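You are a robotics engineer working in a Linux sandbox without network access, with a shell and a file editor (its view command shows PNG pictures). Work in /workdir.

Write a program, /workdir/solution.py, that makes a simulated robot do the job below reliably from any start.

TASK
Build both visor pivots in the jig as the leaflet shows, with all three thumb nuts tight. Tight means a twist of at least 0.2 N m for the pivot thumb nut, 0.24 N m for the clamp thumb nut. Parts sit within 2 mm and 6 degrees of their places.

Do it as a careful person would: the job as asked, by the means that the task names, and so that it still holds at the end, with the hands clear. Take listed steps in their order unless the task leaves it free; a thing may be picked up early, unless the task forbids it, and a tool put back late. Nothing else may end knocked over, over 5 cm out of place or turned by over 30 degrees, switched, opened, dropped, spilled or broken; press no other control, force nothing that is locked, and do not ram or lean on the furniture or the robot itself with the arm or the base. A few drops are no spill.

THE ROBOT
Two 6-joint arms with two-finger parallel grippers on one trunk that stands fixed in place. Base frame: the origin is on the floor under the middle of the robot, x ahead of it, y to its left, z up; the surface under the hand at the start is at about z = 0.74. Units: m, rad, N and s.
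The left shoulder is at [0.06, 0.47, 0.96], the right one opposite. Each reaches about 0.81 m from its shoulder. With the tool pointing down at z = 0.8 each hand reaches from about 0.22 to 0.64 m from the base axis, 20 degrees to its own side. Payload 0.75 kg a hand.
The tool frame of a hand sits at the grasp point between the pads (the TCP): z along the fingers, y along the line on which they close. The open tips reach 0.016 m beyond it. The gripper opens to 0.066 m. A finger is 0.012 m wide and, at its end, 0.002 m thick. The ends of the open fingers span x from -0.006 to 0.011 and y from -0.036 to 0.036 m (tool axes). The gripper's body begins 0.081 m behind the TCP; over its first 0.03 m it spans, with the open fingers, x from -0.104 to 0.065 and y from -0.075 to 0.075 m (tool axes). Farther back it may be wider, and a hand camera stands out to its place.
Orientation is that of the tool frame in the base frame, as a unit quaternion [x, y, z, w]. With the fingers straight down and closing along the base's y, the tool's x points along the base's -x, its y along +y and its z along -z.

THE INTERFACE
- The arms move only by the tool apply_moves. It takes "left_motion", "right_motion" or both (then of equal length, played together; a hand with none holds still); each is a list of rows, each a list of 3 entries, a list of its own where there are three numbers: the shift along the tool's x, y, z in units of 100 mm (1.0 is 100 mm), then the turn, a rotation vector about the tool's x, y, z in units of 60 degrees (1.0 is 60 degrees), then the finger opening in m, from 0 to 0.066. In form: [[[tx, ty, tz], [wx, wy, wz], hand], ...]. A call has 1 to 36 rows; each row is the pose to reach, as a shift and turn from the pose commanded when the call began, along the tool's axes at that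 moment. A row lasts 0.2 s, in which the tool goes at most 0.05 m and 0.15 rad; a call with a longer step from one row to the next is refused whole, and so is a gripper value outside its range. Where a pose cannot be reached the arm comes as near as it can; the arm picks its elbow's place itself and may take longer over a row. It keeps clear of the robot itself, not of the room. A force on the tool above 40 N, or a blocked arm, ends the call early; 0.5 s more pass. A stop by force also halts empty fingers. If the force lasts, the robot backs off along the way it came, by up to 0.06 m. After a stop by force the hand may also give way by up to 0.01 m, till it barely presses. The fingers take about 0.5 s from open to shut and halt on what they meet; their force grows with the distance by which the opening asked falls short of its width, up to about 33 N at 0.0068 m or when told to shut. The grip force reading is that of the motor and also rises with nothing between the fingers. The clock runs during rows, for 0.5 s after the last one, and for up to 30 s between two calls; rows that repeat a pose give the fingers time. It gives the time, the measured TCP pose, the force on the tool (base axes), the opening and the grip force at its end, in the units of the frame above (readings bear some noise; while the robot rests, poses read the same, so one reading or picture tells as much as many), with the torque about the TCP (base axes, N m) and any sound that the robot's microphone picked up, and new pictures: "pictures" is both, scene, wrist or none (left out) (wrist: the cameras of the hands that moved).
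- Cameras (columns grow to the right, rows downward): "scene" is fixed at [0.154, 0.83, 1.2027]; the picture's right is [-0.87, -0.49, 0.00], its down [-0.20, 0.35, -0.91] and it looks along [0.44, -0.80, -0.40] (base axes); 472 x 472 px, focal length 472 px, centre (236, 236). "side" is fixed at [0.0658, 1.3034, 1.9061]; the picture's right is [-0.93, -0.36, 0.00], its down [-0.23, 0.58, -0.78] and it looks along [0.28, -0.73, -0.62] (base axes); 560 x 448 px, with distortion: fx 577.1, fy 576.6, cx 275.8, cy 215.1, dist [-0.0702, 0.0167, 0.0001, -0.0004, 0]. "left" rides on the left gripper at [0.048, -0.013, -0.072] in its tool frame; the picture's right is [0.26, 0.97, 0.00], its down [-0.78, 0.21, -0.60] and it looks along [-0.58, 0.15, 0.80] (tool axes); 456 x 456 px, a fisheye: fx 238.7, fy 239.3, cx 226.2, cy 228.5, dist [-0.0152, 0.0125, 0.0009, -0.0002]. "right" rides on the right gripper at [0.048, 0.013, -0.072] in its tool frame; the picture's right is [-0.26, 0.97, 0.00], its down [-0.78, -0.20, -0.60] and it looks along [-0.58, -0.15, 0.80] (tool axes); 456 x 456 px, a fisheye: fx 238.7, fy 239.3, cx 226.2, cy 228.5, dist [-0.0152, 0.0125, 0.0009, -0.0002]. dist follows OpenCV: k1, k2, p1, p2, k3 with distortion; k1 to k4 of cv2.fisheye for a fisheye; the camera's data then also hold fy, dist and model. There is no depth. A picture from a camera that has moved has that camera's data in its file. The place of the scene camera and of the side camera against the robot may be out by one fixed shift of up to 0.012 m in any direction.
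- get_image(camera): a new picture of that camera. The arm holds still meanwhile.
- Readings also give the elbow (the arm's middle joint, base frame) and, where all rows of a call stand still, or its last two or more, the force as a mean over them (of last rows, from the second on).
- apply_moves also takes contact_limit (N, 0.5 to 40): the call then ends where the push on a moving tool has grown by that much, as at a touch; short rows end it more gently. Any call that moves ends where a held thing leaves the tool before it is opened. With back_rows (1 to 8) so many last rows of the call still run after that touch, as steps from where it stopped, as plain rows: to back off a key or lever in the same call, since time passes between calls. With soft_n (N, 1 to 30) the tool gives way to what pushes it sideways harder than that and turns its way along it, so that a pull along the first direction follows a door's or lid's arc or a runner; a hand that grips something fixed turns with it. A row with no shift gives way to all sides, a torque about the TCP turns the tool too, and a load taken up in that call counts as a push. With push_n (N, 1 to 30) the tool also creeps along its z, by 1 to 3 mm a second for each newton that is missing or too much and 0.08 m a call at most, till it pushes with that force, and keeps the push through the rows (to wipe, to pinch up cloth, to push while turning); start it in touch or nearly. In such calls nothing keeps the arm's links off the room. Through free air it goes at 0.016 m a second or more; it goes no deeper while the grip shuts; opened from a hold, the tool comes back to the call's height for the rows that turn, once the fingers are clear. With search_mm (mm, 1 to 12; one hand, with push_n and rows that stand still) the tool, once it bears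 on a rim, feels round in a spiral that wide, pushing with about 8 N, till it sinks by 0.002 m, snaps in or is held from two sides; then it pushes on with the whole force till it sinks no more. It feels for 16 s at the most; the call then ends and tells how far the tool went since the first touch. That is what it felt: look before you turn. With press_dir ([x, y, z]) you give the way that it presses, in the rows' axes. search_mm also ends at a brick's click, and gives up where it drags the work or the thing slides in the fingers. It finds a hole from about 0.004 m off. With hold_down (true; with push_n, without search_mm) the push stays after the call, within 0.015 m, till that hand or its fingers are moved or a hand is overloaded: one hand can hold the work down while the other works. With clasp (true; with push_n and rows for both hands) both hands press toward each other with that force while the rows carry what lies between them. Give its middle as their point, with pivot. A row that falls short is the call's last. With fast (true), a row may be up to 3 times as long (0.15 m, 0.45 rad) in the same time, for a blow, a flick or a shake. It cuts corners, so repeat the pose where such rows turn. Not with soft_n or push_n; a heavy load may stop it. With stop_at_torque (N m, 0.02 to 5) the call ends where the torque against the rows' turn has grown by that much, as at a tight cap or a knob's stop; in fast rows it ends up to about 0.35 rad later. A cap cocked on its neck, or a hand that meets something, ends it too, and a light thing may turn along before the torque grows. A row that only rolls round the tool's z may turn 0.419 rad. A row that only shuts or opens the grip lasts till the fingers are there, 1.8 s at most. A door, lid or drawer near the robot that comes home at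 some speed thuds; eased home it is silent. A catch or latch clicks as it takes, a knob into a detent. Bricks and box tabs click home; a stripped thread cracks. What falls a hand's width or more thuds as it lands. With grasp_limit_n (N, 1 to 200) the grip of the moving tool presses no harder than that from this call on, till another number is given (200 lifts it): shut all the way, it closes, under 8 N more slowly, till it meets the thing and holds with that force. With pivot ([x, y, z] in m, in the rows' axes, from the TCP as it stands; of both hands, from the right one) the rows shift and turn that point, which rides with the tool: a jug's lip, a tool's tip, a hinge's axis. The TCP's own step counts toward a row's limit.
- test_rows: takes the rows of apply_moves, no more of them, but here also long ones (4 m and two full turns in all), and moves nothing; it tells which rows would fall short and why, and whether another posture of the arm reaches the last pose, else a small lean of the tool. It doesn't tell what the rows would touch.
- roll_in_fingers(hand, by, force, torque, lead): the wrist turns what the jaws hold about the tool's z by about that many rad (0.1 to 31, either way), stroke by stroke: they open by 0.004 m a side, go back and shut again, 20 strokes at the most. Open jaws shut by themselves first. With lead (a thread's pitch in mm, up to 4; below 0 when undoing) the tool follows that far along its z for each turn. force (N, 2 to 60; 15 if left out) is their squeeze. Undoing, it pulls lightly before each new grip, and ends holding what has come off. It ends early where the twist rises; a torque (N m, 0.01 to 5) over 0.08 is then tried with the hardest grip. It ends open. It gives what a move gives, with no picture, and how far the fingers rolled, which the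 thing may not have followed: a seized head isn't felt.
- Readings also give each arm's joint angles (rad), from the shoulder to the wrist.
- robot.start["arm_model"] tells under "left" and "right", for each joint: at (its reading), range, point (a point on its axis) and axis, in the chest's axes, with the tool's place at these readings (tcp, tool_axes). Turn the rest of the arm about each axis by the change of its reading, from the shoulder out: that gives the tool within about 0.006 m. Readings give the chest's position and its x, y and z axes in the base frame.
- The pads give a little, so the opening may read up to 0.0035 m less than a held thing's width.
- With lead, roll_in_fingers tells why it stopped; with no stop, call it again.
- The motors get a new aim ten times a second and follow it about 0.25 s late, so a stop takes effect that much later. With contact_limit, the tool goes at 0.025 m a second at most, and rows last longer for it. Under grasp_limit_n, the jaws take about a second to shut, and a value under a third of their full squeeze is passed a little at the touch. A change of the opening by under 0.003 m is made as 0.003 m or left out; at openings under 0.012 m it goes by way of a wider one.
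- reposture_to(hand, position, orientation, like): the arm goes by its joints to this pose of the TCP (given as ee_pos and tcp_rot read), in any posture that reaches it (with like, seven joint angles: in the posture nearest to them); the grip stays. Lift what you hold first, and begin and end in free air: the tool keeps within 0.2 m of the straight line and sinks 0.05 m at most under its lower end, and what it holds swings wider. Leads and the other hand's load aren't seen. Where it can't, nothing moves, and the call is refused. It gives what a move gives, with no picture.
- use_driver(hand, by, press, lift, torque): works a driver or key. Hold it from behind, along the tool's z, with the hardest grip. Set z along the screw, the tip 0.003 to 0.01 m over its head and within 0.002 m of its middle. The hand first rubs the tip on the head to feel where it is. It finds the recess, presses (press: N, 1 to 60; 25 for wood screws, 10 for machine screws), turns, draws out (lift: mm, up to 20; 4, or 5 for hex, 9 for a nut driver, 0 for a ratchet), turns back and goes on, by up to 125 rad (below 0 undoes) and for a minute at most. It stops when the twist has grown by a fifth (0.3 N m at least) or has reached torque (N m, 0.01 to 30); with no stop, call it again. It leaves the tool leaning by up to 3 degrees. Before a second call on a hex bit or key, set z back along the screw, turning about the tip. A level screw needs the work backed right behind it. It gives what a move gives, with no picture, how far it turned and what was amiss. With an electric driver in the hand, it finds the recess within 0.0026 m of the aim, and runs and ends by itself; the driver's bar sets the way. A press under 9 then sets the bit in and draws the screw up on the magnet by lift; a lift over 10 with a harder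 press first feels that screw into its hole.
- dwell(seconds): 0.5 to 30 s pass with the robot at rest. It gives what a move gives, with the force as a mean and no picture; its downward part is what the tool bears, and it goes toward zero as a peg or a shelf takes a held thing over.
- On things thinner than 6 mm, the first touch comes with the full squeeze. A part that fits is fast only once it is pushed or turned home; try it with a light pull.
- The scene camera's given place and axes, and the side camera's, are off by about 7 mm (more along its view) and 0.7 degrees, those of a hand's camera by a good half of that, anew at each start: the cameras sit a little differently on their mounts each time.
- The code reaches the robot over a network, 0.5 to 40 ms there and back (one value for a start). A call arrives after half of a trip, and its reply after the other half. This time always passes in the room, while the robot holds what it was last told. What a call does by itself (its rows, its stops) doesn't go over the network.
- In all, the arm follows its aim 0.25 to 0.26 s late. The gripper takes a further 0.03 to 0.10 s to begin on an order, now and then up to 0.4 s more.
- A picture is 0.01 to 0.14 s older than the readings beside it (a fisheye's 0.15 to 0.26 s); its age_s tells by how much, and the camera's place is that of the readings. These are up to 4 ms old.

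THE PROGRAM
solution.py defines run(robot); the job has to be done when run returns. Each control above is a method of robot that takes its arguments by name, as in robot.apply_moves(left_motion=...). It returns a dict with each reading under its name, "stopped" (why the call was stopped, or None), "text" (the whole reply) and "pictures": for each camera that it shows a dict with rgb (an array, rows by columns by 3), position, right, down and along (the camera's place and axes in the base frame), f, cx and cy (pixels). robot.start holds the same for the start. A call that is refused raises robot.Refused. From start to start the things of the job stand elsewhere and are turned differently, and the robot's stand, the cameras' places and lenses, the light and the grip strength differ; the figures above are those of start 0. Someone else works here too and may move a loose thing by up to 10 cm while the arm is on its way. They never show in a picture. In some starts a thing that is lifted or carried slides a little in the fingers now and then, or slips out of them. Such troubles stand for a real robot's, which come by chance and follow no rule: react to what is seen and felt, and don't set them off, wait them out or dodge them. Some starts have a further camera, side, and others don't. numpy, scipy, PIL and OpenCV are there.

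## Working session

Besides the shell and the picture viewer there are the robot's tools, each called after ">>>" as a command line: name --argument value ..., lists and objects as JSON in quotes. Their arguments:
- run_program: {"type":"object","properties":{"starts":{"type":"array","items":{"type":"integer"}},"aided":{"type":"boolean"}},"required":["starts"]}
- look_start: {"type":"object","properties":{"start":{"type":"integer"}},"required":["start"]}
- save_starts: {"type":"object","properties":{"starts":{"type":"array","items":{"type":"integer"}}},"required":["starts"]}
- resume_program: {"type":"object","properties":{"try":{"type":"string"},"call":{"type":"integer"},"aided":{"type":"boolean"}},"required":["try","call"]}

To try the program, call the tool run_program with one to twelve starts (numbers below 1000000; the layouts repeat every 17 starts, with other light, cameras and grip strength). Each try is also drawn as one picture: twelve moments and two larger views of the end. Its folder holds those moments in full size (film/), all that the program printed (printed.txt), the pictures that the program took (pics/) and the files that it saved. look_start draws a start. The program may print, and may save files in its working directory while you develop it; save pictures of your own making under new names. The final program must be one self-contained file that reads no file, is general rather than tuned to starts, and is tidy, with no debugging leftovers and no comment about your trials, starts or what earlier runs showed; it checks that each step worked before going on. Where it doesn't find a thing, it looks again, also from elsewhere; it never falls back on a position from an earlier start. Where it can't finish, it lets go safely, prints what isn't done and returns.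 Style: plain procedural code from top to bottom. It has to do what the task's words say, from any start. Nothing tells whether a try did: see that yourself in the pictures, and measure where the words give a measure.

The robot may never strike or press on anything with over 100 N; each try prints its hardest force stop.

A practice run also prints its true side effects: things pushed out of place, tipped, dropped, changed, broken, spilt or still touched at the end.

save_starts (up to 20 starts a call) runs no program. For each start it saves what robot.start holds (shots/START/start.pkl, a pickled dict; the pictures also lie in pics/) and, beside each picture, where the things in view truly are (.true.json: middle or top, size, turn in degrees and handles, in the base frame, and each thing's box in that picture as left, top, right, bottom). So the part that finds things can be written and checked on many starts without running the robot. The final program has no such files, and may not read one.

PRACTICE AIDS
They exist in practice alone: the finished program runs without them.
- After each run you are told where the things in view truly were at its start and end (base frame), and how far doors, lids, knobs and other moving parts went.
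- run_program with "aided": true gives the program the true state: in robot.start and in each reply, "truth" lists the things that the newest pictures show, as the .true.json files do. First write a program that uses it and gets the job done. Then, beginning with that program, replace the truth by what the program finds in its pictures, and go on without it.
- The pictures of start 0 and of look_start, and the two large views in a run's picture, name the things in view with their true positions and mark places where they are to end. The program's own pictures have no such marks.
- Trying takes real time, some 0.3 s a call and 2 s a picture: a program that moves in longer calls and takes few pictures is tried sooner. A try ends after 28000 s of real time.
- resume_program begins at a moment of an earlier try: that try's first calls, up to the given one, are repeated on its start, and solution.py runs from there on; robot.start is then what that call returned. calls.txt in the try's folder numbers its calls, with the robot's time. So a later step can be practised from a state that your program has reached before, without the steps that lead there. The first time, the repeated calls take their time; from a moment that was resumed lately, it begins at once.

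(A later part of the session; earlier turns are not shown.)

>>> run_program --starts '[77,80,82,83,84,86,87,88,91,93,98,109]'

```text
start 77: the program ran to its end; ended at 2018 s after 1060 calls; force stops 0; side effects: none; picture: runs/032_start77/film.png
truly, at the start (base frame, m): pivot jig middle [0.46, 0.118, 0.761], turned -126.0 degrees; back plate middle [0.453, 0.325, 0.766], turned -166.0 degrees; ratchet wheel middle [0.49, 0.521, 0.752], turned 121.0 degrees; pawl middle [0.315, 0.294, 0.752], turned -18.0 degrees; buffer middle [0.304, 0.328, 0.744], turned -81.0 degrees; release catch middle [0.303, 0.442, 0.754], turned -154.0 degrees; pivot cover middle [0.583, 0.403, 0.749], turned -91.0 degrees; back plate middle [0.345, -0.116, 0.766], turned 156.0 degrees; ratchet wheel middle [0.383, -0.217, 0.752], turned 156.0 degrees; pawl middle [0.465, -0.237, 0.752], turned 46.0 degrees; buffer middle [0.476, -0.34, 0.744], turned 121.0 degrees; release catch middle [0.298, -0.208, 0.748], turned 89.0 degrees; pivot cover middle [0.534, -0.135, 0.752], turned 90.0 degrees; pivot thumb nut middle [0.311, 0.37, 0.752], turned 122.0 degrees; pivot thumb nut middle [0.537, -0.222, 0.753], turned -17.0 degrees; clamp thumb nut middle [0.433, -0.344, 0.748], turned 104.0 degrees
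truly, at the end (base frame, m): pivot jig middle [0.458, 0.119, 0.761], turned -126.0 degrees; back plate middle [0.495, 0.169, 0.778], turned 54.0 degrees; ratchet wheel middle [0.49, 0.162, 0.772], turned -20.0 degrees; pawl middle [0.496, 0.199, 0.772], turned 51.0 degrees; buffer middle [0.507, 0.189, 0.772], turned -113.0 degrees; release catch middle [0.532, 0.193, 0.775], turned 54.0 degrees; pivot cover middle [0.5, 0.177, 0.781], turned 53.0 degrees; back plate middle [0.421, 0.069, 0.778], turned -126.0 degrees; ratchet wheel middle [0.426, 0.076, 0.772], turned 92.0 degrees; pawl middle [0.419, 0.039, 0.772], turned -128.0 degrees; buffer middle [0.409, 0.049, 0.772], turned 146.0 degrees; release catch middle [0.384, 0.045, 0.775], turned -126.0 degrees; pivot cover middle [0.416, 0.061, 0.781], turned -126.0 degrees; pivot thumb nut middle [0.49, 0.162, 0.79], turned -35.0 degrees; pivot thumb nut middle [0.426, 0.076, 0.79], turned -16.0 degrees; clamp thumb nut middle [0.458, 0.119, 0.775], turned -31.0 degrees
Both pivots are built and all three nuts are tight.

start 80: the program ran to its end; ended at 2135 s after 1187 calls; force stops 0; side effects: none; picture: runs/032_start80/film.png
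truly, at the start (base frame, m): pivot jig middle [0.428, -0.132, 0.761], turned 175.0 degrees; back plate middle [0.349, 0.137, 0.766], turned 175.0 degrees; ratchet wheel middle [0.296, 0.205, 0.744], turned 10.0 degrees; pawl middle [0.547, 0.388, 0.744], turned 151.0 degrees; buffer middle [0.29, 0.252, 0.744], turned -89.0 degrees; release catch middle [0.46, 0.265, 0.756], turned 85.0 degrees; pivot cover middle [0.511, 0.298, 0.752], turned -91.0 degrees; back plate middle [0.318, -0.301, 0.766], turned 139.0 degrees; ratchet wheel middle [0.42, -0.289, 0.752], turned -92.0 degrees; pawl middle [0.313, -0.391, 0.752], turned 5.0 degrees; buffer middle [0.319, -0.216, 0.744], turned -165.0 degrees; release catch middle [0.415, -0.44, 0.756], turned -5.0 degrees; pivot cover middle [0.537, -0.319, 0.752], turned -94.0 degrees; pivot thumb nut middle [0.411, 0.316, 0.753], turned 37.0 degrees; pivot thumb nut middle [0.419, -0.378, 0.753], turned -46.0 degrees; clamp thumb nut middle [0.32, -0.464, 0.756], turned 38.0 degrees
truly, at the end (base frame, m): pivot jig middle [0.428, -0.132, 0.761], turned 175.0 degrees; back plate middle [0.366, -0.127, 0.778], turned 175.0 degrees; ratchet wheel middle [0.374, -0.128, 0.772], turned -56.0 degrees; pawl middle [0.517, -0.125, 0.772], turned -7.0 degrees; release catch middle [0.326, -0.107, 0.775], turned 175.0 degrees; pivot cover middle [0.356, -0.126, 0.781], turned 174.0 degrees; back plate middle [0.49, -0.138, 0.778], turned -6.0 degrees; ratchet wheel middle [0.481, -0.137, 0.772], turned -129.0 degrees; pawl middle [0.339, -0.141, 0.772], turned 173.0 degrees; buffer middle [0.513, -0.138, 0.772], turned -127.0 degrees; release catch middle [0.53, -0.158, 0.775], turned -5.0 degrees; pivot cover middle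 [0.5, -0.14, 0.781], turned -5.0 degrees; pivot thumb nut middle [0.374, -0.127, 0.79], turned 5.0 degrees; pivot thumb nut middle [0.482, -0.137, 0.79], turned -37.0 degrees; clamp thumb nut middle [0.428, -0.132, 0.775], turned -85.0 degrees; cream parts board middle [0.413, -0.364, 0.744], turned -92.0 degrees
Mishap: the clamp is not where it seemed to be
Mishap: the cover has tipped in the fingers
Both pivots are built and all three nuts are tight.

start 82: the program ran to its end; ended at 3586 s after 1868 calls; force stops 0; side effects: none; picture: runs/032_start82/film.png
truly, at the start (base frame, m): pivot jig middle [0.473, 0.122, 0.761], turned 119.0 degrees; back plate middle [0.356, 0.385, 0.766], turned -135.0 degrees; ratchet wheel middle [0.427, 0.505, 0.752], turned -177.0 degrees; pawl middle [0.586, 0.517, 0.744], turned 3.0 degrees; buffer middle [0.414, 0.603, 0.744], turned 157.0 degrees; release catch middle [0.487, 0.322, 0.748], turned -174.0 degrees; pivot cover middle [0.52, 0.405, 0.752], turned 88.0 degrees; back plate middle [0.397, -0.161, 0.766], turned -166.0 degrees; ratchet wheel middle [0.423, -0.083, 0.752], turned -91.0 degrees; pawl middle [0.566, -0.192, 0.744], turned -87.0 degrees; buffer middle [0.519, -0.241, 0.752], turned 87.0 degrees; release catch middle [0.304, -0.251, 0.756], turned 37.0 degrees; pivot cover middle [0.497, -0.109, 0.752], turned -93.0 degrees; pivot thumb nut middle [0.587, 0.468, 0.745], turned -147.0 degrees; pivot thumb nut middle [0.496, -0.199, 0.753], turned -91.0 degrees; clamp thumb nut middle [0.475, -0.287, 0.753], turned -65.0 degrees
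truly, at the end (base frame, m): pivot jig middle [0.409, 0.173, 0.761], turned 120.0 degrees; back plate middle [0.378, 0.226, 0.778], turned 120.0 degrees; ratchet wheel middle [0.382, 0.219, 0.772], turned 124.0 degrees; pawl middle [0.351, 0.241, 0.772], turned 119.0 degrees; release catch middle [0.371, 0.271, 0.775], turned 120.0 degrees; pivot cover middle [0.373, 0.235, 0.781], turned 120.0 degrees; back plate middle [0.44, 0.119, 0.778], turned -60.0 degrees; ratchet wheel middle [0.436, 0.127, 0.772], turned -150.0 degrees; pawl middle [0.465, 0.104, 0.772], turned -54.0 degrees; buffer middle [0.453, 0.1, 0.772], turned 175.0 degrees; release catch middle [0.447, 0.075, 0.775], turned -60.0 degrees; pivot cover middle [0.445, 0.111, 0.781], turned -61.0 degrees; pivot thumb nut middle [0.382, 0.219, 0.79], turned 151.0 degrees; pivot thumb nut middle [0.436, 0.126, 0.791], turned -179.0 degrees; clamp thumb nut middle [0.409, 0.173, 0.775], turned 31.0 degrees; grey parts board middle [0.44, 0.455, 0.744], turned -90.0 degrees
Mishap: the plate slipped out of the fingers
Mishap: the plate slipped out of the fingers
Mishap: the wheel has tipped in the fingers
Both pivots are built and all three nuts are tight.

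start 83: the program ran to its end; ended at 2986 s after 1593 calls; force stops 0; side effects: none; picture: runs/032_start83/film.png
truly, at the start (base frame, m): pivot jig middle [0.484, 0.027, 0.761], turned 5.0 degrees; back plate middle [0.432, 0.376, 0.766], turned -46.0 degrees; ratchet wheel middle [0.58, 0.421, 0.744], turned 58.0 degrees; pawl middle [0.392, 0.283, 0.752], turned -136.0 degrees; buffer middle [0.428, 0.216, 0.744], turned 70.0 degrees; release catch middle [0.311, 0.483, 0.756], turned 135.0 degrees; pivot cover middle [0.505, 0.244, 0.75], turned -167.0 degrees; back plate middle [0.327, -0.204, 0.766], turned -102.0 degrees; ratchet wheel middle [0.449, -0.176, 0.752], turned -105.0 degrees; pawl middle [0.395, -0.272, 0.752], turned -18.0 degrees; buffer middle [0.331, -0.386, 0.744], turned 28.0 degrees; release catch middle [0.409, -0.397, 0.748], turned 78.0 degrees; pivot cover middle [0.534, -0.191, 0.752], turned -12.0 degrees; pivot thumb nut middle [0.367, 0.463, 0.753], turned -173.0 degrees; pivot thumb nut middle [0.523, -0.298, 0.753], turned 41.0 degrees; clamp thumb nut middle [0.508, -0.375, 0.756], turned -15.0 degrees
truly, at the end (base frame, m): pivot jig middle [0.398, 0.123, 0.761], turned 2.0 degrees; back plate middle [0.46, 0.126, 0.778], turned 2.0 degrees; ratchet wheel middle [0.452, 0.126, 0.772], turned 60.0 degrees; pawl middle [0.485, 0.143, 0.772], turned 0.0 degrees; buffer middle [0.483, 0.129, 0.772], turned 14.0 degrees; release catch middle [0.294, 0.135, 0.775], turned -176.0 degrees; pivot cover middle [0.47, 0.126, 0.781], turned 2.0 degrees; back plate middle [0.336, 0.121, 0.778], turned -178.0 degrees; ratchet wheel middle [0.345, 0.121, 0.772], turned -43.0 degrees; pawl middle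 [0.312, 0.104, 0.772], turned -177.0 degrees; release catch middle [0.502, 0.111, 0.775], turned 2.0 degrees; pivot cover middle [0.327, 0.12, 0.781], turned -178.0 degrees; pivot thumb nut middle [0.452, 0.125, 0.79], turned 118.0 degrees; pivot thumb nut middle [0.344, 0.121, 0.79], turned 50.0 degrees; clamp thumb nut middle [0.398, 0.123, 0.775], turned -56.0 degrees; grey parts board middle [0.394, 0.37, 0.744], turned -89.0 degrees
Mishap: the plate is not where it seemed to be
Both pivots are built and all three nuts are tight.

start 84: the program ran to its end; ended at 2080 s after 1030 calls; force stops 2, the hardest at 40 N; side effects: none; picture: runs/032_start84/film.png
truly, at the start (base frame, m): pivot jig middle [0.46, 0.05, 0.761], turned -90.0 degrees; back plate middle [0.34, 0.279, 0.766], turned -103.0 degrees; ratchet wheel middle [0.485, 0.471, 0.752], turned 36.0 degrees; pawl middle [0.42, 0.28, 0.752], turned -65.0 degrees; buffer middle [0.432, 0.216, 0.744], turned 36.0 degrees; release catch middle [0.343, 0.465, 0.756], turned -102.0 degrees; pivot cover middle [0.542, 0.315, 0.752], turned 60.0 degrees; back plate middle [0.333, -0.176, 0.766], turned 122.0 degrees; ratchet wheel middle [0.445, -0.18, 0.752], turned -90.0 degrees; pawl middle [0.365, -0.27, 0.752], turned -89.0 degrees; buffer middle [0.477, -0.387, 0.744], turned 29.0 degrees; release catch middle [0.367, -0.33, 0.756], turned 0.0 degrees; pivot cover middle [0.571, -0.3, 0.751], turned -79.0 degrees; pivot thumb nut middle [0.462, 0.374, 0.753], turned 96.0 degrees; pivot thumb nut middle [0.401, -0.284, 0.753], turned 177.0 degrees; clamp thumb nut middle [0.32, -0.387, 0.752], turned -19.0 degrees
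truly, at the end (base frame, m): pivot jig middle [0.4, 0.028, 0.761], turned -90.0 degrees; back plate middle [0.4, 0.09, 0.778], turned 90.0 degrees; ratchet wheel middle [0.401, 0.082, 0.772], turned -52.0 degrees; pawl middle [0.384, 0.115, 0.772], turned 89.0 degrees; buffer middle [0.398, 0.113, 0.772], turned 89.0 degrees; release catch middle [0.416, 0.132, 0.775], turned 91.0 degrees; pivot cover middle [0.4, 0.1, 0.781], turned 90.0 degrees; back plate middle [0.4, -0.035, 0.778], turned -90.0 degrees; ratchet wheel middle [0.4, -0.027, 0.772], turned -29.0 degrees; pawl middle [0.416, -0.061, 0.772], turned -91.0 degrees; release catch middle [0.385, -0.077, 0.775], turned -90.0 degrees; pivot cover middle [0.401, -0.045, 0.781], turned -90.0 degrees; pivot thumb nut middle [0.4, 0.082, 0.79], turned 50.0 degrees; pivot thumb nut middle [0.406, -0.018, 0.798], turned -152.0 degrees; clamp thumb nut middle [0.4, 0.028, 0.775], turned -179.0 degrees; grey parts board middle [0.44, 0.355, 0.744], turned -90.0 degrees
Mishap: the nut is not on its stud
Mishap: the nut cannot be taken
Mishap: the nut is not where it seemed to be
Mishap: the nut is not where it seemed to be
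Not done: nut 2, the last check of the clamp nut

start 86: the program ran to its end; ended at 946 s after 380 calls; force stops 0; side effects: none; picture: runs/032_start86/film.png
truly, at the start (base frame, m): pivot jig middle [0.476, -0.048, 0.761], turned 134.0 degrees; back plate middle [0.371, 0.209, 0.766], turned 89.0 degrees; ratchet wheel middle [0.295, 0.154, 0.744], turned 95.0 degrees; pawl middle [0.455, 0.374, 0.752], turned -73.0 degrees; buffer middle [0.293, 0.338, 0.744], turned 39.0 degrees; release catch middle [0.496, 0.191, 0.756], turned 96.0 degrees; pivot cover middle [0.586, 0.359, 0.75], turned -83.0 degrees; back plate middle [0.354, -0.375, 0.766], turned 42.0 degrees; ratchet wheel middle [0.325, -0.274, 0.752], turned -3.0 degrees; pawl middle [0.441, -0.355, 0.752], turned -95.0 degrees; buffer middle [0.552, -0.422, 0.752], turned -33.0 degrees; release catch middle [0.304, -0.215, 0.748], turned -103.0 degrees; pivot cover middle [0.515, -0.304, 0.752], turned -93.0 degrees; pivot thumb nut middle [0.583, 0.125, 0.745], turned 44.0 degrees; pivot thumb nut middle [0.374, -0.289, 0.753], turned -162.0 degrees; clamp thumb nut middle [0.471, -0.426, 0.756], turned 46.0 degrees
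truly, at the end (base frame, m): pivot jig middle [0.421, -0.101, 0.761], turned 152.0 degrees; back plate middle [0.386, 0.232, 0.766], turned -94.0 degrees; ratchet wheel middle [0.295, 0.154, 0.744], turned 95.0 degrees; pawl middle [0.454, 0.374, 0.752], turned -73.0 degrees; buffer middle [0.293, 0.338, 0.744], turned 39.0 degrees; release catch middle [0.495, 0.191, 0.756], turned 96.0 degrees; pivot cover middle [0.586, 0.36, 0.75], turned -83.0 degrees; back plate middle [0.354, -0.375, 0.766], turned 42.0 degrees; ratchet wheel middle [0.325, -0.274, 0.752], turned -3.0 degrees; pawl middle [0.441, -0.355, 0.752], turned -95.0 degrees; buffer middle [0.552, -0.422, 0.752], turned -33.0 degrees; release catch middle [0.304, -0.215, 0.748], turned -103.0 degrees; pivot cover middle [0.515, -0.304, 0.752], turned -93.0 degrees; pivot thumb nut middle [0.583, 0.125, 0.745], turned 44.0 degrees; pivot thumb nut middle [0.374, -0.289, 0.753], turned -162.0 degrees; clamp thumb nut middle [0.471, -0.426, 0.756], turned 46.0 degrees
Mishap: the plate slipped out of the fingers
Mishap: the plate cannot be taken
Mishap: the plate cannot be taken
Mishap: the plate slipped out of the fingers
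Not done: plate 1, plate 2, clamp 1, pawl 2, pawl 1, buffer 1, buffer 2, catch 2, catch 1, wheel 1, wheel 2, cover 2, cover 1, nut 1, nut 2, the last check of the clamp nut

start 87: the program ran to its end; ended at 2261 s after 1187 calls; force stops 0; side effects: none; picture: runs/032_start87/film.png
truly, at the start (base frame, m): pivot jig middle [0.481, 0.202, 0.761], turned -156.0 degrees; back plate middle [0.333, 0.404, 0.766], turned 9.0 degrees; ratchet wheel middle [0.544, 0.578, 0.752], turned 143.0 degrees; pawl middle [0.406, 0.516, 0.752], turned 139.0 degrees; buffer middle [0.588, 0.392, 0.744], turned -140.0 degrees; release catch middle [0.318, 0.542, 0.756], turned -55.0 degrees; pivot cover middle [0.455, 0.434, 0.752], turned -68.0 degrees; back plate middle [0.337, -0.093, 0.766], turned -87.0 degrees; ratchet wheel middle [0.307, -0.198, 0.744], turned 93.0 degrees; pawl middle [0.379, -0.19, 0.752], turned 25.0 degrees; buffer middle [0.478, -0.268, 0.752], turned 78.0 degrees; release catch middle [0.353, -0.254, 0.756], turned -32.0 degrees; pivot cover middle [0.53, -0.1, 0.752], turned -91.0 degrees; pivot thumb nut middle [0.571, 0.489, 0.751], turned 117.0 degrees; pivot thumb nut middle [0.531, -0.19, 0.753], turned -89.0 degrees; clamp thumb nut middle [0.439, -0.025, 0.754], turned -8.0 degrees
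truly, at the end (base frame, m): pivot jig middle [0.481, 0.202, 0.761], turned -156.0 degrees; back plate middle [0.537, 0.227, 0.778], turned 23.0 degrees; ratchet wheel middle [0.53, 0.224, 0.772], turned -19.0 degrees; pawl middle [0.555, 0.252, 0.772], turned 23.0 degrees; buffer middle [0.558, 0.238, 0.772], turned 168.0 degrees; release catch middle [0.582, 0.229, 0.775], turned 23.0 degrees; pivot cover middle [0.546, 0.231, 0.781], turned 23.0 degrees; back plate middle [0.423, 0.178, 0.778], turned -156.0 degrees; ratchet wheel middle [0.431, 0.181, 0.772], turned -139.0 degrees; pawl middle [0.406, 0.152, 0.772], turned -158.0 degrees; buffer middle [0.402, 0.167, 0.772], turned 103.0 degrees; release catch middle [0.379, 0.176, 0.775], turned -157.0 degrees; pivot cover middle [0.414, 0.174, 0.781], turned -156.0 degrees; pivot thumb nut middle [0.53, 0.224, 0.79], turned 39.0 degrees; pivot thumb nut middle [0.431, 0.181, 0.79], turned 132.0 degrees; clamp thumb nut middle [0.481, 0.202, 0.775], turned 117.0 degrees
Mishap: the plate slipped out of the fingers
Mishap: the pawl is not where it seemed to be
Both pivots are built and all three nuts are tight.

start 88: the program ran to its end; ended at 2046 s after 1079 calls; force stops 0; side effects: none; picture: runs/032_start88/film.png
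truly, at the start (base frame, m): pivot jig middle [0.546, -0.005, 0.761], turned 0.0 degrees; back plate middle [0.349, 0.329, 0.766], turned 98.0 degrees; ratchet wheel middle [0.428, 0.265, 0.752], turned 92.0 degrees; pawl middle [0.331, 0.456, 0.752], turned 121.0 degrees; buffer middle [0.465, 0.459, 0.752], turned 54.0 degrees; release catch middle [0.403, 0.465, 0.755], turned 32.0 degrees; pivot cover middle [0.539, 0.284, 0.752], turned 56.0 degrees; back plate middle [0.338, -0.173, 0.766], turned 142.0 degrees; ratchet wheel middle [0.495, -0.186, 0.752], turned -99.0 degrees; pawl middle [0.578, -0.287, 0.749], turned 66.0 degrees; buffer middle [0.419, -0.326, 0.752], turned -177.0 degrees; release catch middle [0.3, -0.378, 0.748], turned 123.0 degrees; pivot cover middle [0.489, -0.286, 0.752], turned 43.0 degrees; pivot thumb nut middle [0.435, 0.222, 0.753], turned -5.0 degrees; pivot thumb nut middle [0.383, -0.287, 0.753], turned 174.0 degrees; clamp thumb nut middle [0.485, -0.127, 0.753], turned -16.0 degrees
truly, at the end (base frame, m): pivot jig middle [0.408, 0.135, 0.761], turned -4.0 degrees; back plate middle [0.346, 0.14, 0.778], turned 176.0 degrees; ratchet wheel middle [0.354, 0.139, 0.772], turned 117.0 degrees; pawl middle [0.497, 0.145, 0.772], turned -7.0 degrees; release catch middle [0.306, 0.159, 0.775], turned 177.0 degrees; pivot cover middle [0.336, 0.141, 0.781], turned 176.0 degrees; back plate middle [0.47, 0.13, 0.778], turned -5.0 degrees; ratchet wheel middle [0.462, 0.131, 0.772], turned -20.0 degrees; pawl middle [0.319, 0.126, 0.772], turned 174.0 degrees; buffer middle [0.494, 0.13, 0.772], turned 148.0 degrees; release catch middle [0.511, 0.111, 0.775], turned -4.0 degrees; pivot cover middle [0.48, 0.129, 0.781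], turned -5.0 degrees; pivot thumb nut middle [0.354, 0.14, 0.79], turned -52.0 degrees; pivot thumb nut middle [0.462, 0.131, 0.79], turned 30.0 degrees; clamp thumb nut middle [0.408, 0.135, 0.775], turned 150.0 degrees; grey parts board middle [0.424, 0.337, 0.744], turned -89.0 degrees
Mishap: the wheel is not where it seemed to be
Both pivots are built and all three nuts are tight.

start 91: the program ran to its end; ended at 2194 s after 1143 calls; force stops 0; side effects: none; picture: runs/032_start91/film.png
truly, at the start (base frame, m): pivot jig middle [0.46, 0.05, 0.761], turned -90.0 degrees; back plate middle [0.418, 0.337, 0.766], turned 176.0 degrees; ratchet wheel middle [0.522, 0.462, 0.752], turned 76.0 degrees; pawl middle [0.311, 0.24, 0.749], turned -1.0 degrees; buffer middle [0.397, 0.45, 0.752], turned 11.0 degrees; release catch middle [0.567, 0.378, 0.755], turned -20.0 degrees; pivot cover middle [0.546, 0.255, 0.752], turned 76.0 degrees; back plate middle [0.365, -0.205, 0.766], turned -88.0 degrees; ratchet wheel middle [0.445, -0.18, 0.752], turned -90.0 degrees; pawl middle [0.446, -0.257, 0.752], turned -94.0 degrees; buffer middle [0.37, -0.116, 0.744], turned -137.0 degrees; release catch middle [0.391, -0.298, 0.756], turned -49.0 degrees; pivot cover middle [0.514, -0.173, 0.752], turned 79.0 degrees; pivot thumb nut middle [0.422, 0.216, 0.75], turned -42.0 degrees; pivot thumb nut middle [0.52, -0.295, 0.753], turned -90.0 degrees; clamp thumb nut middle [0.459, -0.322, 0.756], turned -33.0 degrees
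truly, at the end (base frame, m): pivot jig middle [0.402, 0.037, 0.761], turned -91.0 degrees; back plate middle [0.403, 0.099, 0.778], turned 89.0 degrees; ratchet wheel middle [0.403, 0.091, 0.772], turned -15.0 degrees; pawl middle [0.389, 0.125, 0.772], turned 92.0 degrees; buffer middle [0.402, 0.123, 0.772], turned 9.0 degrees; release catch middle [0.42, 0.141, 0.775], turned 89.0 degrees; pivot cover middle [0.404, 0.109, 0.781], turned 89.0 degrees; back plate middle [0.401, -0.025, 0.778], turned -91.0 degrees; ratchet wheel middle [0.401, -0.017, 0.772], turned -31.0 degrees; pawl middle [0.416, -0.051, 0.772], turned -92.0 degrees; buffer middle [0.403, -0.049, 0.772], turned 162.0 degrees; release catch middle [0.384, -0.066, 0.775], turned -90.0 degrees; pivot cover middle [0.401, -0.035, 0.781], turned -91.0 degrees; pivot thumb nut middle [0.403, 0.091, 0.79], turned -21.0 degrees; pivot thumb nut middle [0.401, -0.017, 0.79], turned -77.0 degrees; clamp thumb nut middle [0.402, 0.037, 0.775], turned 122.0 degrees
Mishap: the nut does not go onto its pin
Both pivots are built and all three nuts are tight.

start 93: the program ran to its end; ended at 1614 s after 859 calls; force stops 0; side effects: none; picture: runs/032_start93/film.png
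truly, at the start (base frame, m): pivot jig middle [0.51, 0.0, 0.761], turned -90.0 degrees; back plate middle [0.382, 0.187, 0.766], turned 170.0 degrees; ratchet wheel middle [0.577, 0.286, 0.752], turned -143.0 degrees; pawl middle [0.35, 0.343, 0.748], turned -68.0 degrees; buffer middle [0.637, 0.355, 0.744], turned -24.0 degrees; release catch middle [0.532, 0.383, 0.756], turned 88.0 degrees; pivot cover middle [0.625, 0.183, 0.75], turned 98.0 degrees; back plate middle [0.397, -0.219, 0.766], turned 83.0 degrees; ratchet wheel middle [0.497, -0.217, 0.752], turned -121.0 degrees; pawl middle [0.554, -0.29, 0.752], turned -21.0 degrees; buffer middle [0.454, -0.419, 0.752], turned 163.0 degrees; release catch middle [0.419, -0.361, 0.756], turned 49.0 degrees; pivot cover middle [0.577, -0.213, 0.752], turned 94.0 degrees; pivot thumb nut middle [0.472, 0.384, 0.753], turned 3.0 degrees; pivot thumb nut middle [0.551, -0.348, 0.753], turned -90.0 degrees; clamp thumb nut middle [0.622, -0.366, 0.748], turned -55.0 degrees
truly, at the end (base frame, m): pivot jig middle [0.411, -0.024, 0.761], turned -93.0 degrees; back plate middle [0.414, 0.038, 0.778], turned 87.0 degrees; ratchet wheel middle [0.414, 0.03, 0.772], turned 138.0 degrees; pawl middle [0.4, 0.065, 0.772], turned 86.0 degrees; buffer middle [0.414, 0.062, 0.772], turned -11.0 degrees; release catch middle [0.432, 0.079, 0.775], turned 87.0 degrees; pivot cover middle [0.415, 0.048, 0.781], turned 87.0 degrees; back plate middle [0.408, -0.086, 0.778], turned -93.0 degrees; ratchet wheel middle [0.409, -0.078, 0.772], turned -63.0 degrees; pawl middle [0.423, -0.113, 0.772], turned -94.0 degrees; release catch middle [0.39, -0.127, 0.775], turned -92.0 degrees; pivot cover middle [0.407, -0.096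, 0.781], turned -92.0 degrees; pivot thumb nut middle [0.414, 0.03, 0.79], turned -61.0 degrees; pivot thumb nut middle [0.408, -0.078, 0.79], turned -93.0 degrees; clamp thumb nut middle [0.411, -0.024, 0.775], turned -59.0 degrees; cream parts board middle [0.472, -0.307, 0.744], turned -90.0 degrees
Both pivots are built and all three nuts are tight.

start 98: the program ran to its end; ended at 1991 s after 1013 calls; force stops 0; side effects: none; picture: runs/032_start98/film.png
truly, at the start (base frame, m): pivot jig middle [0.425, 0.089, 0.761], turned 158.0 degrees; back plate middle [0.288, 0.293, 0.766], turned -107.0 degrees; ratchet wheel middle [0.277, 0.52, 0.752], turned -173.0 degrees; pawl middle [0.289, 0.448, 0.752], turned -177.0 degrees; buffer middle [0.517, 0.266, 0.744], turned 40.0 degrees; release catch middle [0.387, 0.434, 0.756], turned -9.0 degrees; pivot cover middle [0.524, 0.441, 0.751], turned -160.0 degrees; back plate middle [0.314, -0.169, 0.766], turned -94.0 degrees; ratchet wheel middle [0.396, -0.152, 0.752], turned -96.0 degrees; pawl middle [0.508, -0.151, 0.752], turned -156.0 degrees; buffer middle [0.319, -0.332, 0.752], turned 73.0 degrees; release catch middle [0.255, -0.342, 0.754], turned 83.0 degrees; pivot cover middle [0.466, -0.249, 0.752], turned 60.0 degrees; pivot thumb nut middle [0.307, 0.394, 0.753], turned -178.0 degrees; pivot thumb nut middle [0.289, -0.247, 0.753], turned -94.0 degrees; clamp thumb nut middle [0.386, -0.345, 0.756], turned 51.0 degrees
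truly, at the end (base frame, m): pivot jig middle [0.385, 0.133, 0.761], turned 157.0 degrees; back plate middle [0.328, 0.157, 0.778], turned 157.0 degrees; ratchet wheel middle [0.335, 0.154, 0.772], turned 148.0 degrees; pawl middle [0.298, 0.152, 0.772], turned 156.0 degrees; buffer middle [0.305, 0.164, 0.772], turned -43.0 degrees; release catch middle [0.295, 0.188, 0.775], turned 158.0 degrees; pivot cover middle [0.319, 0.161, 0.781], turned 157.0 degrees; back plate middle [0.442, 0.109, 0.778], turned -23.0 degrees; ratchet wheel middle [0.434, 0.112, 0.772], turned -148.0 degrees; release catch middle [0.474, 0.078, 0.775], turned -23.0 degrees; pivot cover middle [0.451, 0.105, 0.781], turned -22.0 degrees; pivot thumb nut middle [0.335, 0.154, 0.79], turned 113.0 degrees; pivot thumb nut middle [0.435, 0.112, 0.79], turned -147.0 degrees; clamp thumb nut middle [0.385, 0.133, 0.775], turned -107.0 degrees; grey parts board middle [0.39, 0.405, 0.744], turned -90.0 degrees; cream parts board middle [0.382, -0.231, 0.744], turned -94.0 degrees
Mishap: the buffer is not where it seemed to be
Both pivots are built and all three nuts are tight.

start 109: the program ran to its end; ended at 2644 s after 1449 calls; force stops 0; side effects: none; picture: runs/032_start109/film.png
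truly, at the start (base frame, m): pivot jig middle [0.464, 0.109, 0.761], turned 149.0 degrees; back plate middle [0.44, 0.474, 0.766], turned -122.0 degrees; ratchet wheel middle [0.565, 0.457, 0.752], turned -79.0 degrees; pawl middle [0.293, 0.242, 0.744], turned 122.0 degrees; buffer middle [0.346, 0.482, 0.752], turned -116.0 degrees; release catch middle [0.585, 0.341, 0.754], turned 6.0 degrees; pivot cover middle [0.557, 0.288, 0.752], turned 178.0 degrees; back plate middle [0.316, -0.227, 0.766], turned -89.0 degrees; ratchet wheel middle [0.381, -0.251, 0.752], turned -1.0 degrees; pawl middle [0.392, -0.298, 0.752], turned 147.0 degrees; buffer middle [0.306, -0.342, 0.744], turned 126.0 degrees; release catch middle [0.434, -0.358, 0.756], turned 103.0 degrees; pivot cover middle [0.542, -0.213, 0.752], turned 145.0 degrees; pivot thumb nut middle [0.4, 0.387, 0.753], turned 78.0 degrees; pivot thumb nut middle [0.463, -0.178, 0.753], turned 92.0 degrees; clamp thumb nut middle [0.588, -0.335, 0.751], turned 34.0 degrees
truly, at the end (base frame, m): pivot jig middle [0.351, -0.004, 0.761], turned 108.0 degrees; back plate middle [0.332, 0.055, 0.778], turned 107.0 degrees; ratchet wheel middle [0.334, 0.047, 0.772], turned -149.0 degrees; pawl middle [0.309, 0.075, 0.772], turned 108.0 degrees; release catch middle [0.334, 0.1, 0.775], turned 109.0 degrees; pivot cover middle [0.329, 0.064, 0.781], turned 108.0 degrees; back plate middle [0.37, -0.063, 0.778], turned -72.0 degrees; ratchet wheel middle [0.367, -0.056, 0.772], turned 79.0 degrees; pawl middle [0.393, -0.083, 0.772], turned -73.0 degrees; buffer middle [0.38, -0.085, 0.772], turned 114.0 degrees; release catch middle [0.368, -0.108, 0.775], turned -72.0 degrees; pivot cover middle [0.373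, -0.073, 0.781], turned -72.0 degrees; pivot thumb nut middle [0.334, 0.047, 0.79], turned -7.0 degrees; pivot thumb nut middle [0.368, -0.055, 0.79], turned 116.0 degrees; clamp thumb nut middle [0.351, -0.004, 0.775], turned -37.0 degrees; grey parts board middle [0.45, 0.367, 0.744], turned -92.0 degrees
Both pivots are built and all three nuts are tight.
```

```bash
cd /workdir; ls runs/032_start84; cat w/dbg.py; grep -n "MISHAP\|=====" runs/032_start84/dbg.txt | tail -12; grep -n "MISHAP\|=====" runs/032_start86/dbg.txt
```

```text
calls.txt
dbg.txt
film
film.png
log.pkl
pics
printed.txt
solution.py
import sys,re
r=sys.argv[1];a=int(sys.argv[2]) if len(sys.argv)>2 else 0;b=int(sys.argv[3]) if len(sys.argv)>3 else 99999
skip=sys.argv[4] if len(sys.argv)>4 else 'found|next|again|arrive|risen'
pend='';last=0
for l in open('/workdir/runs/%s/dbg.txt'%r):
    m=re.match(r'\[(\d+) (\d+)s\] *(.*)',l)
    if not m: 
        if a<=last<=b: print(l.rstrip()[:150])
        continue
    c=last=int(m[1]);t=re.sub(r'\s+',' ',m[3]).replace('[ ','[').replace(' ]',']').replace('-0. ','0 ').replace('. ',' ').replace('.]',']')
    if not a<=c<=b or re.match(skip,t): continue
    if t.startswith(('in hand','work')) and 'full' not in skip:
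        v=[float(x) for x in re.search(r'\[(.*?)\]',t)[1].split()];rest=t.split(']')[1].split()
        big=max(map(abs,v[:3]))>1.0 or max(map(abs,v[3:]))>25 or float(rest[0])<0.55
        pend+=' {%s%s %s}'%(t[0],'['+' '.join('%g'%x for x in v[:3])+' | '+' '.join('%.0f'%x for x in v[3:])+']' if big else '',rest[0][1:]);continue
    if t.startswith('peck'):
        p=re.findall(r'\[(.*?)\]',t);t='p%s aim[%s] miss[%s] tilt[%s] Fz%s'%(t.split()[1],p[0],p[1],' '.join('%.0f'%float(x) for x in p[2].split()[:2]),p[3].split()[2])
    if t.startswith('> '): t=t[:110]
    print(('%d %ss '%(c,m[2]) if t.startswith(('=','MIS','exam','lay','pull')) else '%d '%c)+t+pend);pend=''
440:[623 1205s] ===== ('wheel', 1)
478:[665 1281s] ===== ('cover', 1)
510:[707 1364s] ===== ('cover', 0)
540:[738 1425s] ===== ('nut', 0)
621:[856 1635s] ===== ('nut', 1)
648:[892 1699s] MISHAP the nut is not on its stud
662:[918 1753s] ===== ('nut', 1)
687:[970 1936s] MISHAP the nut cannot be taken
701:[993 1982s] ===== ('nut', 1)
706:[998 2008s] MISHAP the nut is not where it seemed to be
720:[1022 2054s] ===== ('nut', 1)
725:[1027 2075s] MISHAP the nut is not where it seemed to be
32:[41 106s] ===== ('plate', 0)
59:[89 245s] MISHAP the plate slipped out of the fingers
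87:[111 290s] ===== ('plate', 0)
124:[202 508s] MISHAP the plate cannot be taken
152:[224 553s] ===== ('plate', 0)
188:[313 779s] MISHAP the plate cannot be taken
216:[335 824s] ===== ('plate', 0)
237:[376 939s] MISHAP the plate slipped out of the fingers
```

View /workdir/runs/032_start84/film.png

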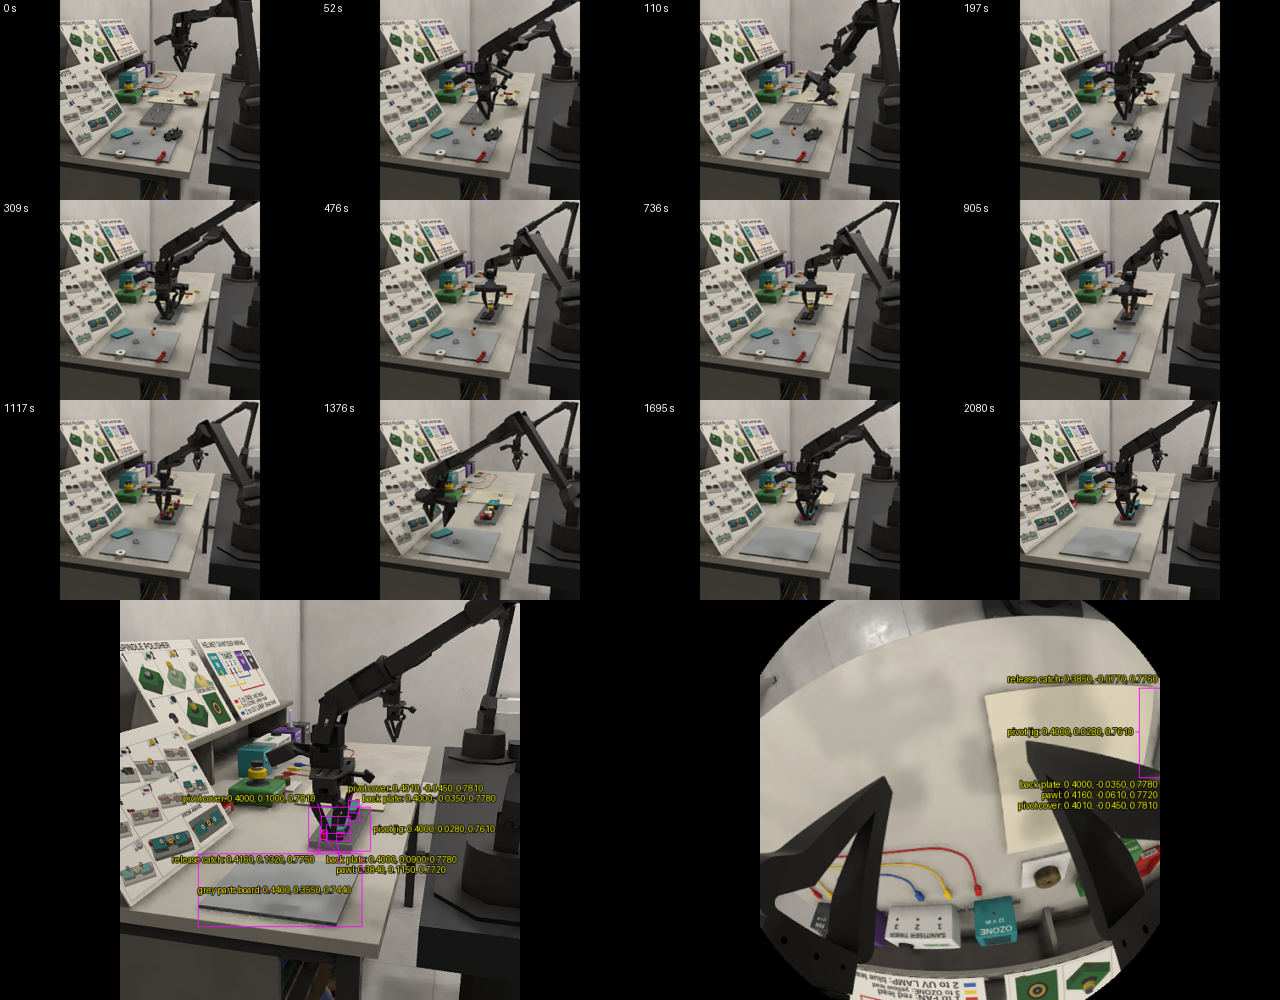

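```bash
cd /workdir; python w/dbg.py 032_start84 856 1030 'found|next|risen'
```

```text
856 placed nut [-0.3 -0.3 0.5 5 -11 -0] 0.68 {w .69}
856 1635s ===== ('nut', 1)
859 1644s examine nut [407.7 -279.7 748 119.3 0] [746.9 7.7] True 0.71
862 take right nut [-0.7 0.1 0 0 0 0] 0.39
864 1654s examine nut [407.8 -279.7 748 0 0] [746 6.3] True 0.74
867 take right nut [0.6 -1.3 0 0 0 -0] 0.46
868 arrive [1.3 -0.4 -0.2] Fz 2.7
869 again [-0.8 -1.8 -0] Fz 2.3
870 again [-2.1 -0.4 -0.9] Fz -4.8
871 again [1 1.2 0.2] Fz -4.0
876 hover [1.9 -0.7 19.4 37 1.1 2360.7] {i[-0.3 -0.5 0.1 | 0 -4 0] .51} {i[0.1 0.2 0.3 | 2 -41 -0] .57} {w .6}
877 poise [-0.7 2] 5.0 [4.5 8.9 -3.6 0.5 3 5.6] Fz 3.4
878 poise [-0.2 -2.2] 3.0 [2.4 -2.1 21.4 -3.6 -9 2.9] Fz 2.3
879 poise [0.1 -1.6] 1.6 [0 2.1 18.3 1.4 -6.3 2.9] Fz 0.3
880 poise [0.3 0.2] 1.9 [1.7 2.6 17.5 -0.2 -10.5 5.1] Fz 3.2
881 sunk [0.4 0.5 -3.7] Fz 2.1
882 p11.0 aim[0 0] miss[0.3 0 -3.6] tilt[50 -29] Fz2.4 {i[0.2 0.1 0.3 | 2 -43 0] .67} {w .62}
884 nudge 1.2 [-5.7 -14.7 -2.4]
886 home [-4.2 1.2 9.7 67.9 -40.5 2362.7] F [-4.9 -6.8 9.7]
890 poise [0.4 0.5] -1.0 [2 11.9 0.6 -0.8 4.1 1.8] Fz 0.4
891 placed nut [0.1 0 12.3 -2.2 1 0] 0.14 {w[0.1 1.1 -1.2 | 14 -2 0] .56}
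891 stroke 8.9 False
892 1699s MISHAP the nut is not on its stud
918 jig at [402.5 30 740 90.7 0]
918 board left [435 357.5 740 0 0] [434.6 359.2 740 1 0] {w[2.4 0.7 0.1 | 2 -1 8] .64}
918 board right [445 -252.5 740 0 0] [441.8 -252.3 740 0.5 0]
918 1753s ===== ('nut', 1)
919 placed nut [0 0.1 5.8 -2.6 0.2 0] 0.26 {w[-1.8 0.8 -1.4 | -3 -2 -12] .63}
924 1782s examine nut [630.4 282.8 752.2 75.3 89.8] [765.5 89.8] False 0.35
927 1796s examine nut [632.8 281.9 752.2 87.7 84.9] [763.3 84.9] False 0.54
927 1796s lay aside left nut grip [3.4 12.8 10 -105 90] to [305.2 34.9 766 45 45.8]
930 take left nut [-6.4 -1.4 6.2 0 0 0] 0.24
933 1814s examine nut [649.9 299.5 752 89.2 79.3] [754.2 79.3] False 0.53
933 1814s lay aside left nut grip [3.4 12.8 10 -105 90] to [305.2 34.9 766 45 45.8]
936 take left nut [-6.6 -0.4 1.8 0 0 0] 0.31
939 1832s examine nut [651.1 310.8 752.1 88.9 81] [764.4 81] False 0.52
942 1846s examine nut [654.8 315.1 752.2 83.5 88.3] [738.6 88.3] False 0.55
942 1846s lay aside left nut grip [0 13.9 6.4 -90 105] to [303.5 21.9 766.7 15 45.8]
945 take left nut [9.8 -0.1 3.3 0 0 0] 0.29
948 1864s examine nut [653.8 319.7 752.1 88.8 82] [772.4 82] False 0.53
948 1864s lay aside left nut grip [0 13.7 8.2 -90 97.5] to [303.5 21.9 766.4 15 45.8]
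951 take left nut [6.5 -0.7 7.9 0 0 0] 0.26
954 1883s examine nut [656.7 311.2 752 88.8 80.8] [759.7 80.8] False 0.49
958 1897s examine nut [663.9 334.8 752.2 82.5 85.1] [736 85.1] False 0.56
958 1897s lay aside left nut grip [0 13.7 8.2 -90 97.5] to [303.5 21.9 766.4 15 45.8]
961 take left nut [7.4 -0.3 3.2 0 0 -0] 0.19
964 1916s examine nut [656.6 322.3 752.1 87.9 84.4] [776 84.4] False 0.41
967 1929s examine nut [672 333.1 752.2 82.4 88.3] [782.3 88.3] False 0.57
967 1929s lay aside left nut grip [0 13.9 6.4 -90 105] to [303.5 21.9 766.7 15 45.8]
970 take left nut [-2.6 -0.3 -1.7 0 0 -0] 0.16
970 1936s MISHAP the nut cannot be taken
993 jig at [402.5 30 740 90.5 0]
993 board left [435 357.5 740 0 0] [434.6 359.2 740 1 0] {w[2.9 0.4 0.1 | -1 -5 15] .65}
993 board right [445 -250 740 0 0] [441.8 -252.3 740 0.5 0]
993 1982s ===== ('nut', 1)
994 placed nut [0.1 -0.3 4.9 7.1 1 0] 0.29 {w[-1.2 0.7 -0.3 | 4 -1 -17] .64}
996 2003s examine nut [347.9 -123.3 752.6 1.1 91.9] [772.4 91.9] False 0.45
998 2008s examine nut [320.5 -143.2 760.2 90.8 85.5] [755.8 85.5] False 0.33
998 2008s MISHAP the nut is not where it seemed to be
1022 jig at [402.5 30 740 90.4 0]
1022 board left [435 360 740 0 0] [434.6 359.2 740 1 0] {w[2.8 0.7 0.2 | 0 -4 17] .65}
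1022 board right [445 -252.5 740 0 0] [441.8 -252.3 740 0.5 0]
1022 2054s ===== ('nut', 1)
1023 placed nut [0 0.1 5.4 0.9 -2 0] 0.31 {w[-1.2 0.3 -0.1 | 3 -4 -14] .62}
1025 2069s examine nut [373.2 -95.3 787.2 -5 92.5] [787.2 92.5] False 0.38
1027 2075s examine nut [366.3 -85.5 742.9 -59.3 13.6] [755.1 13.6] False 0.33
1027 2075s MISHAP the nut is not where it seemed to be
```

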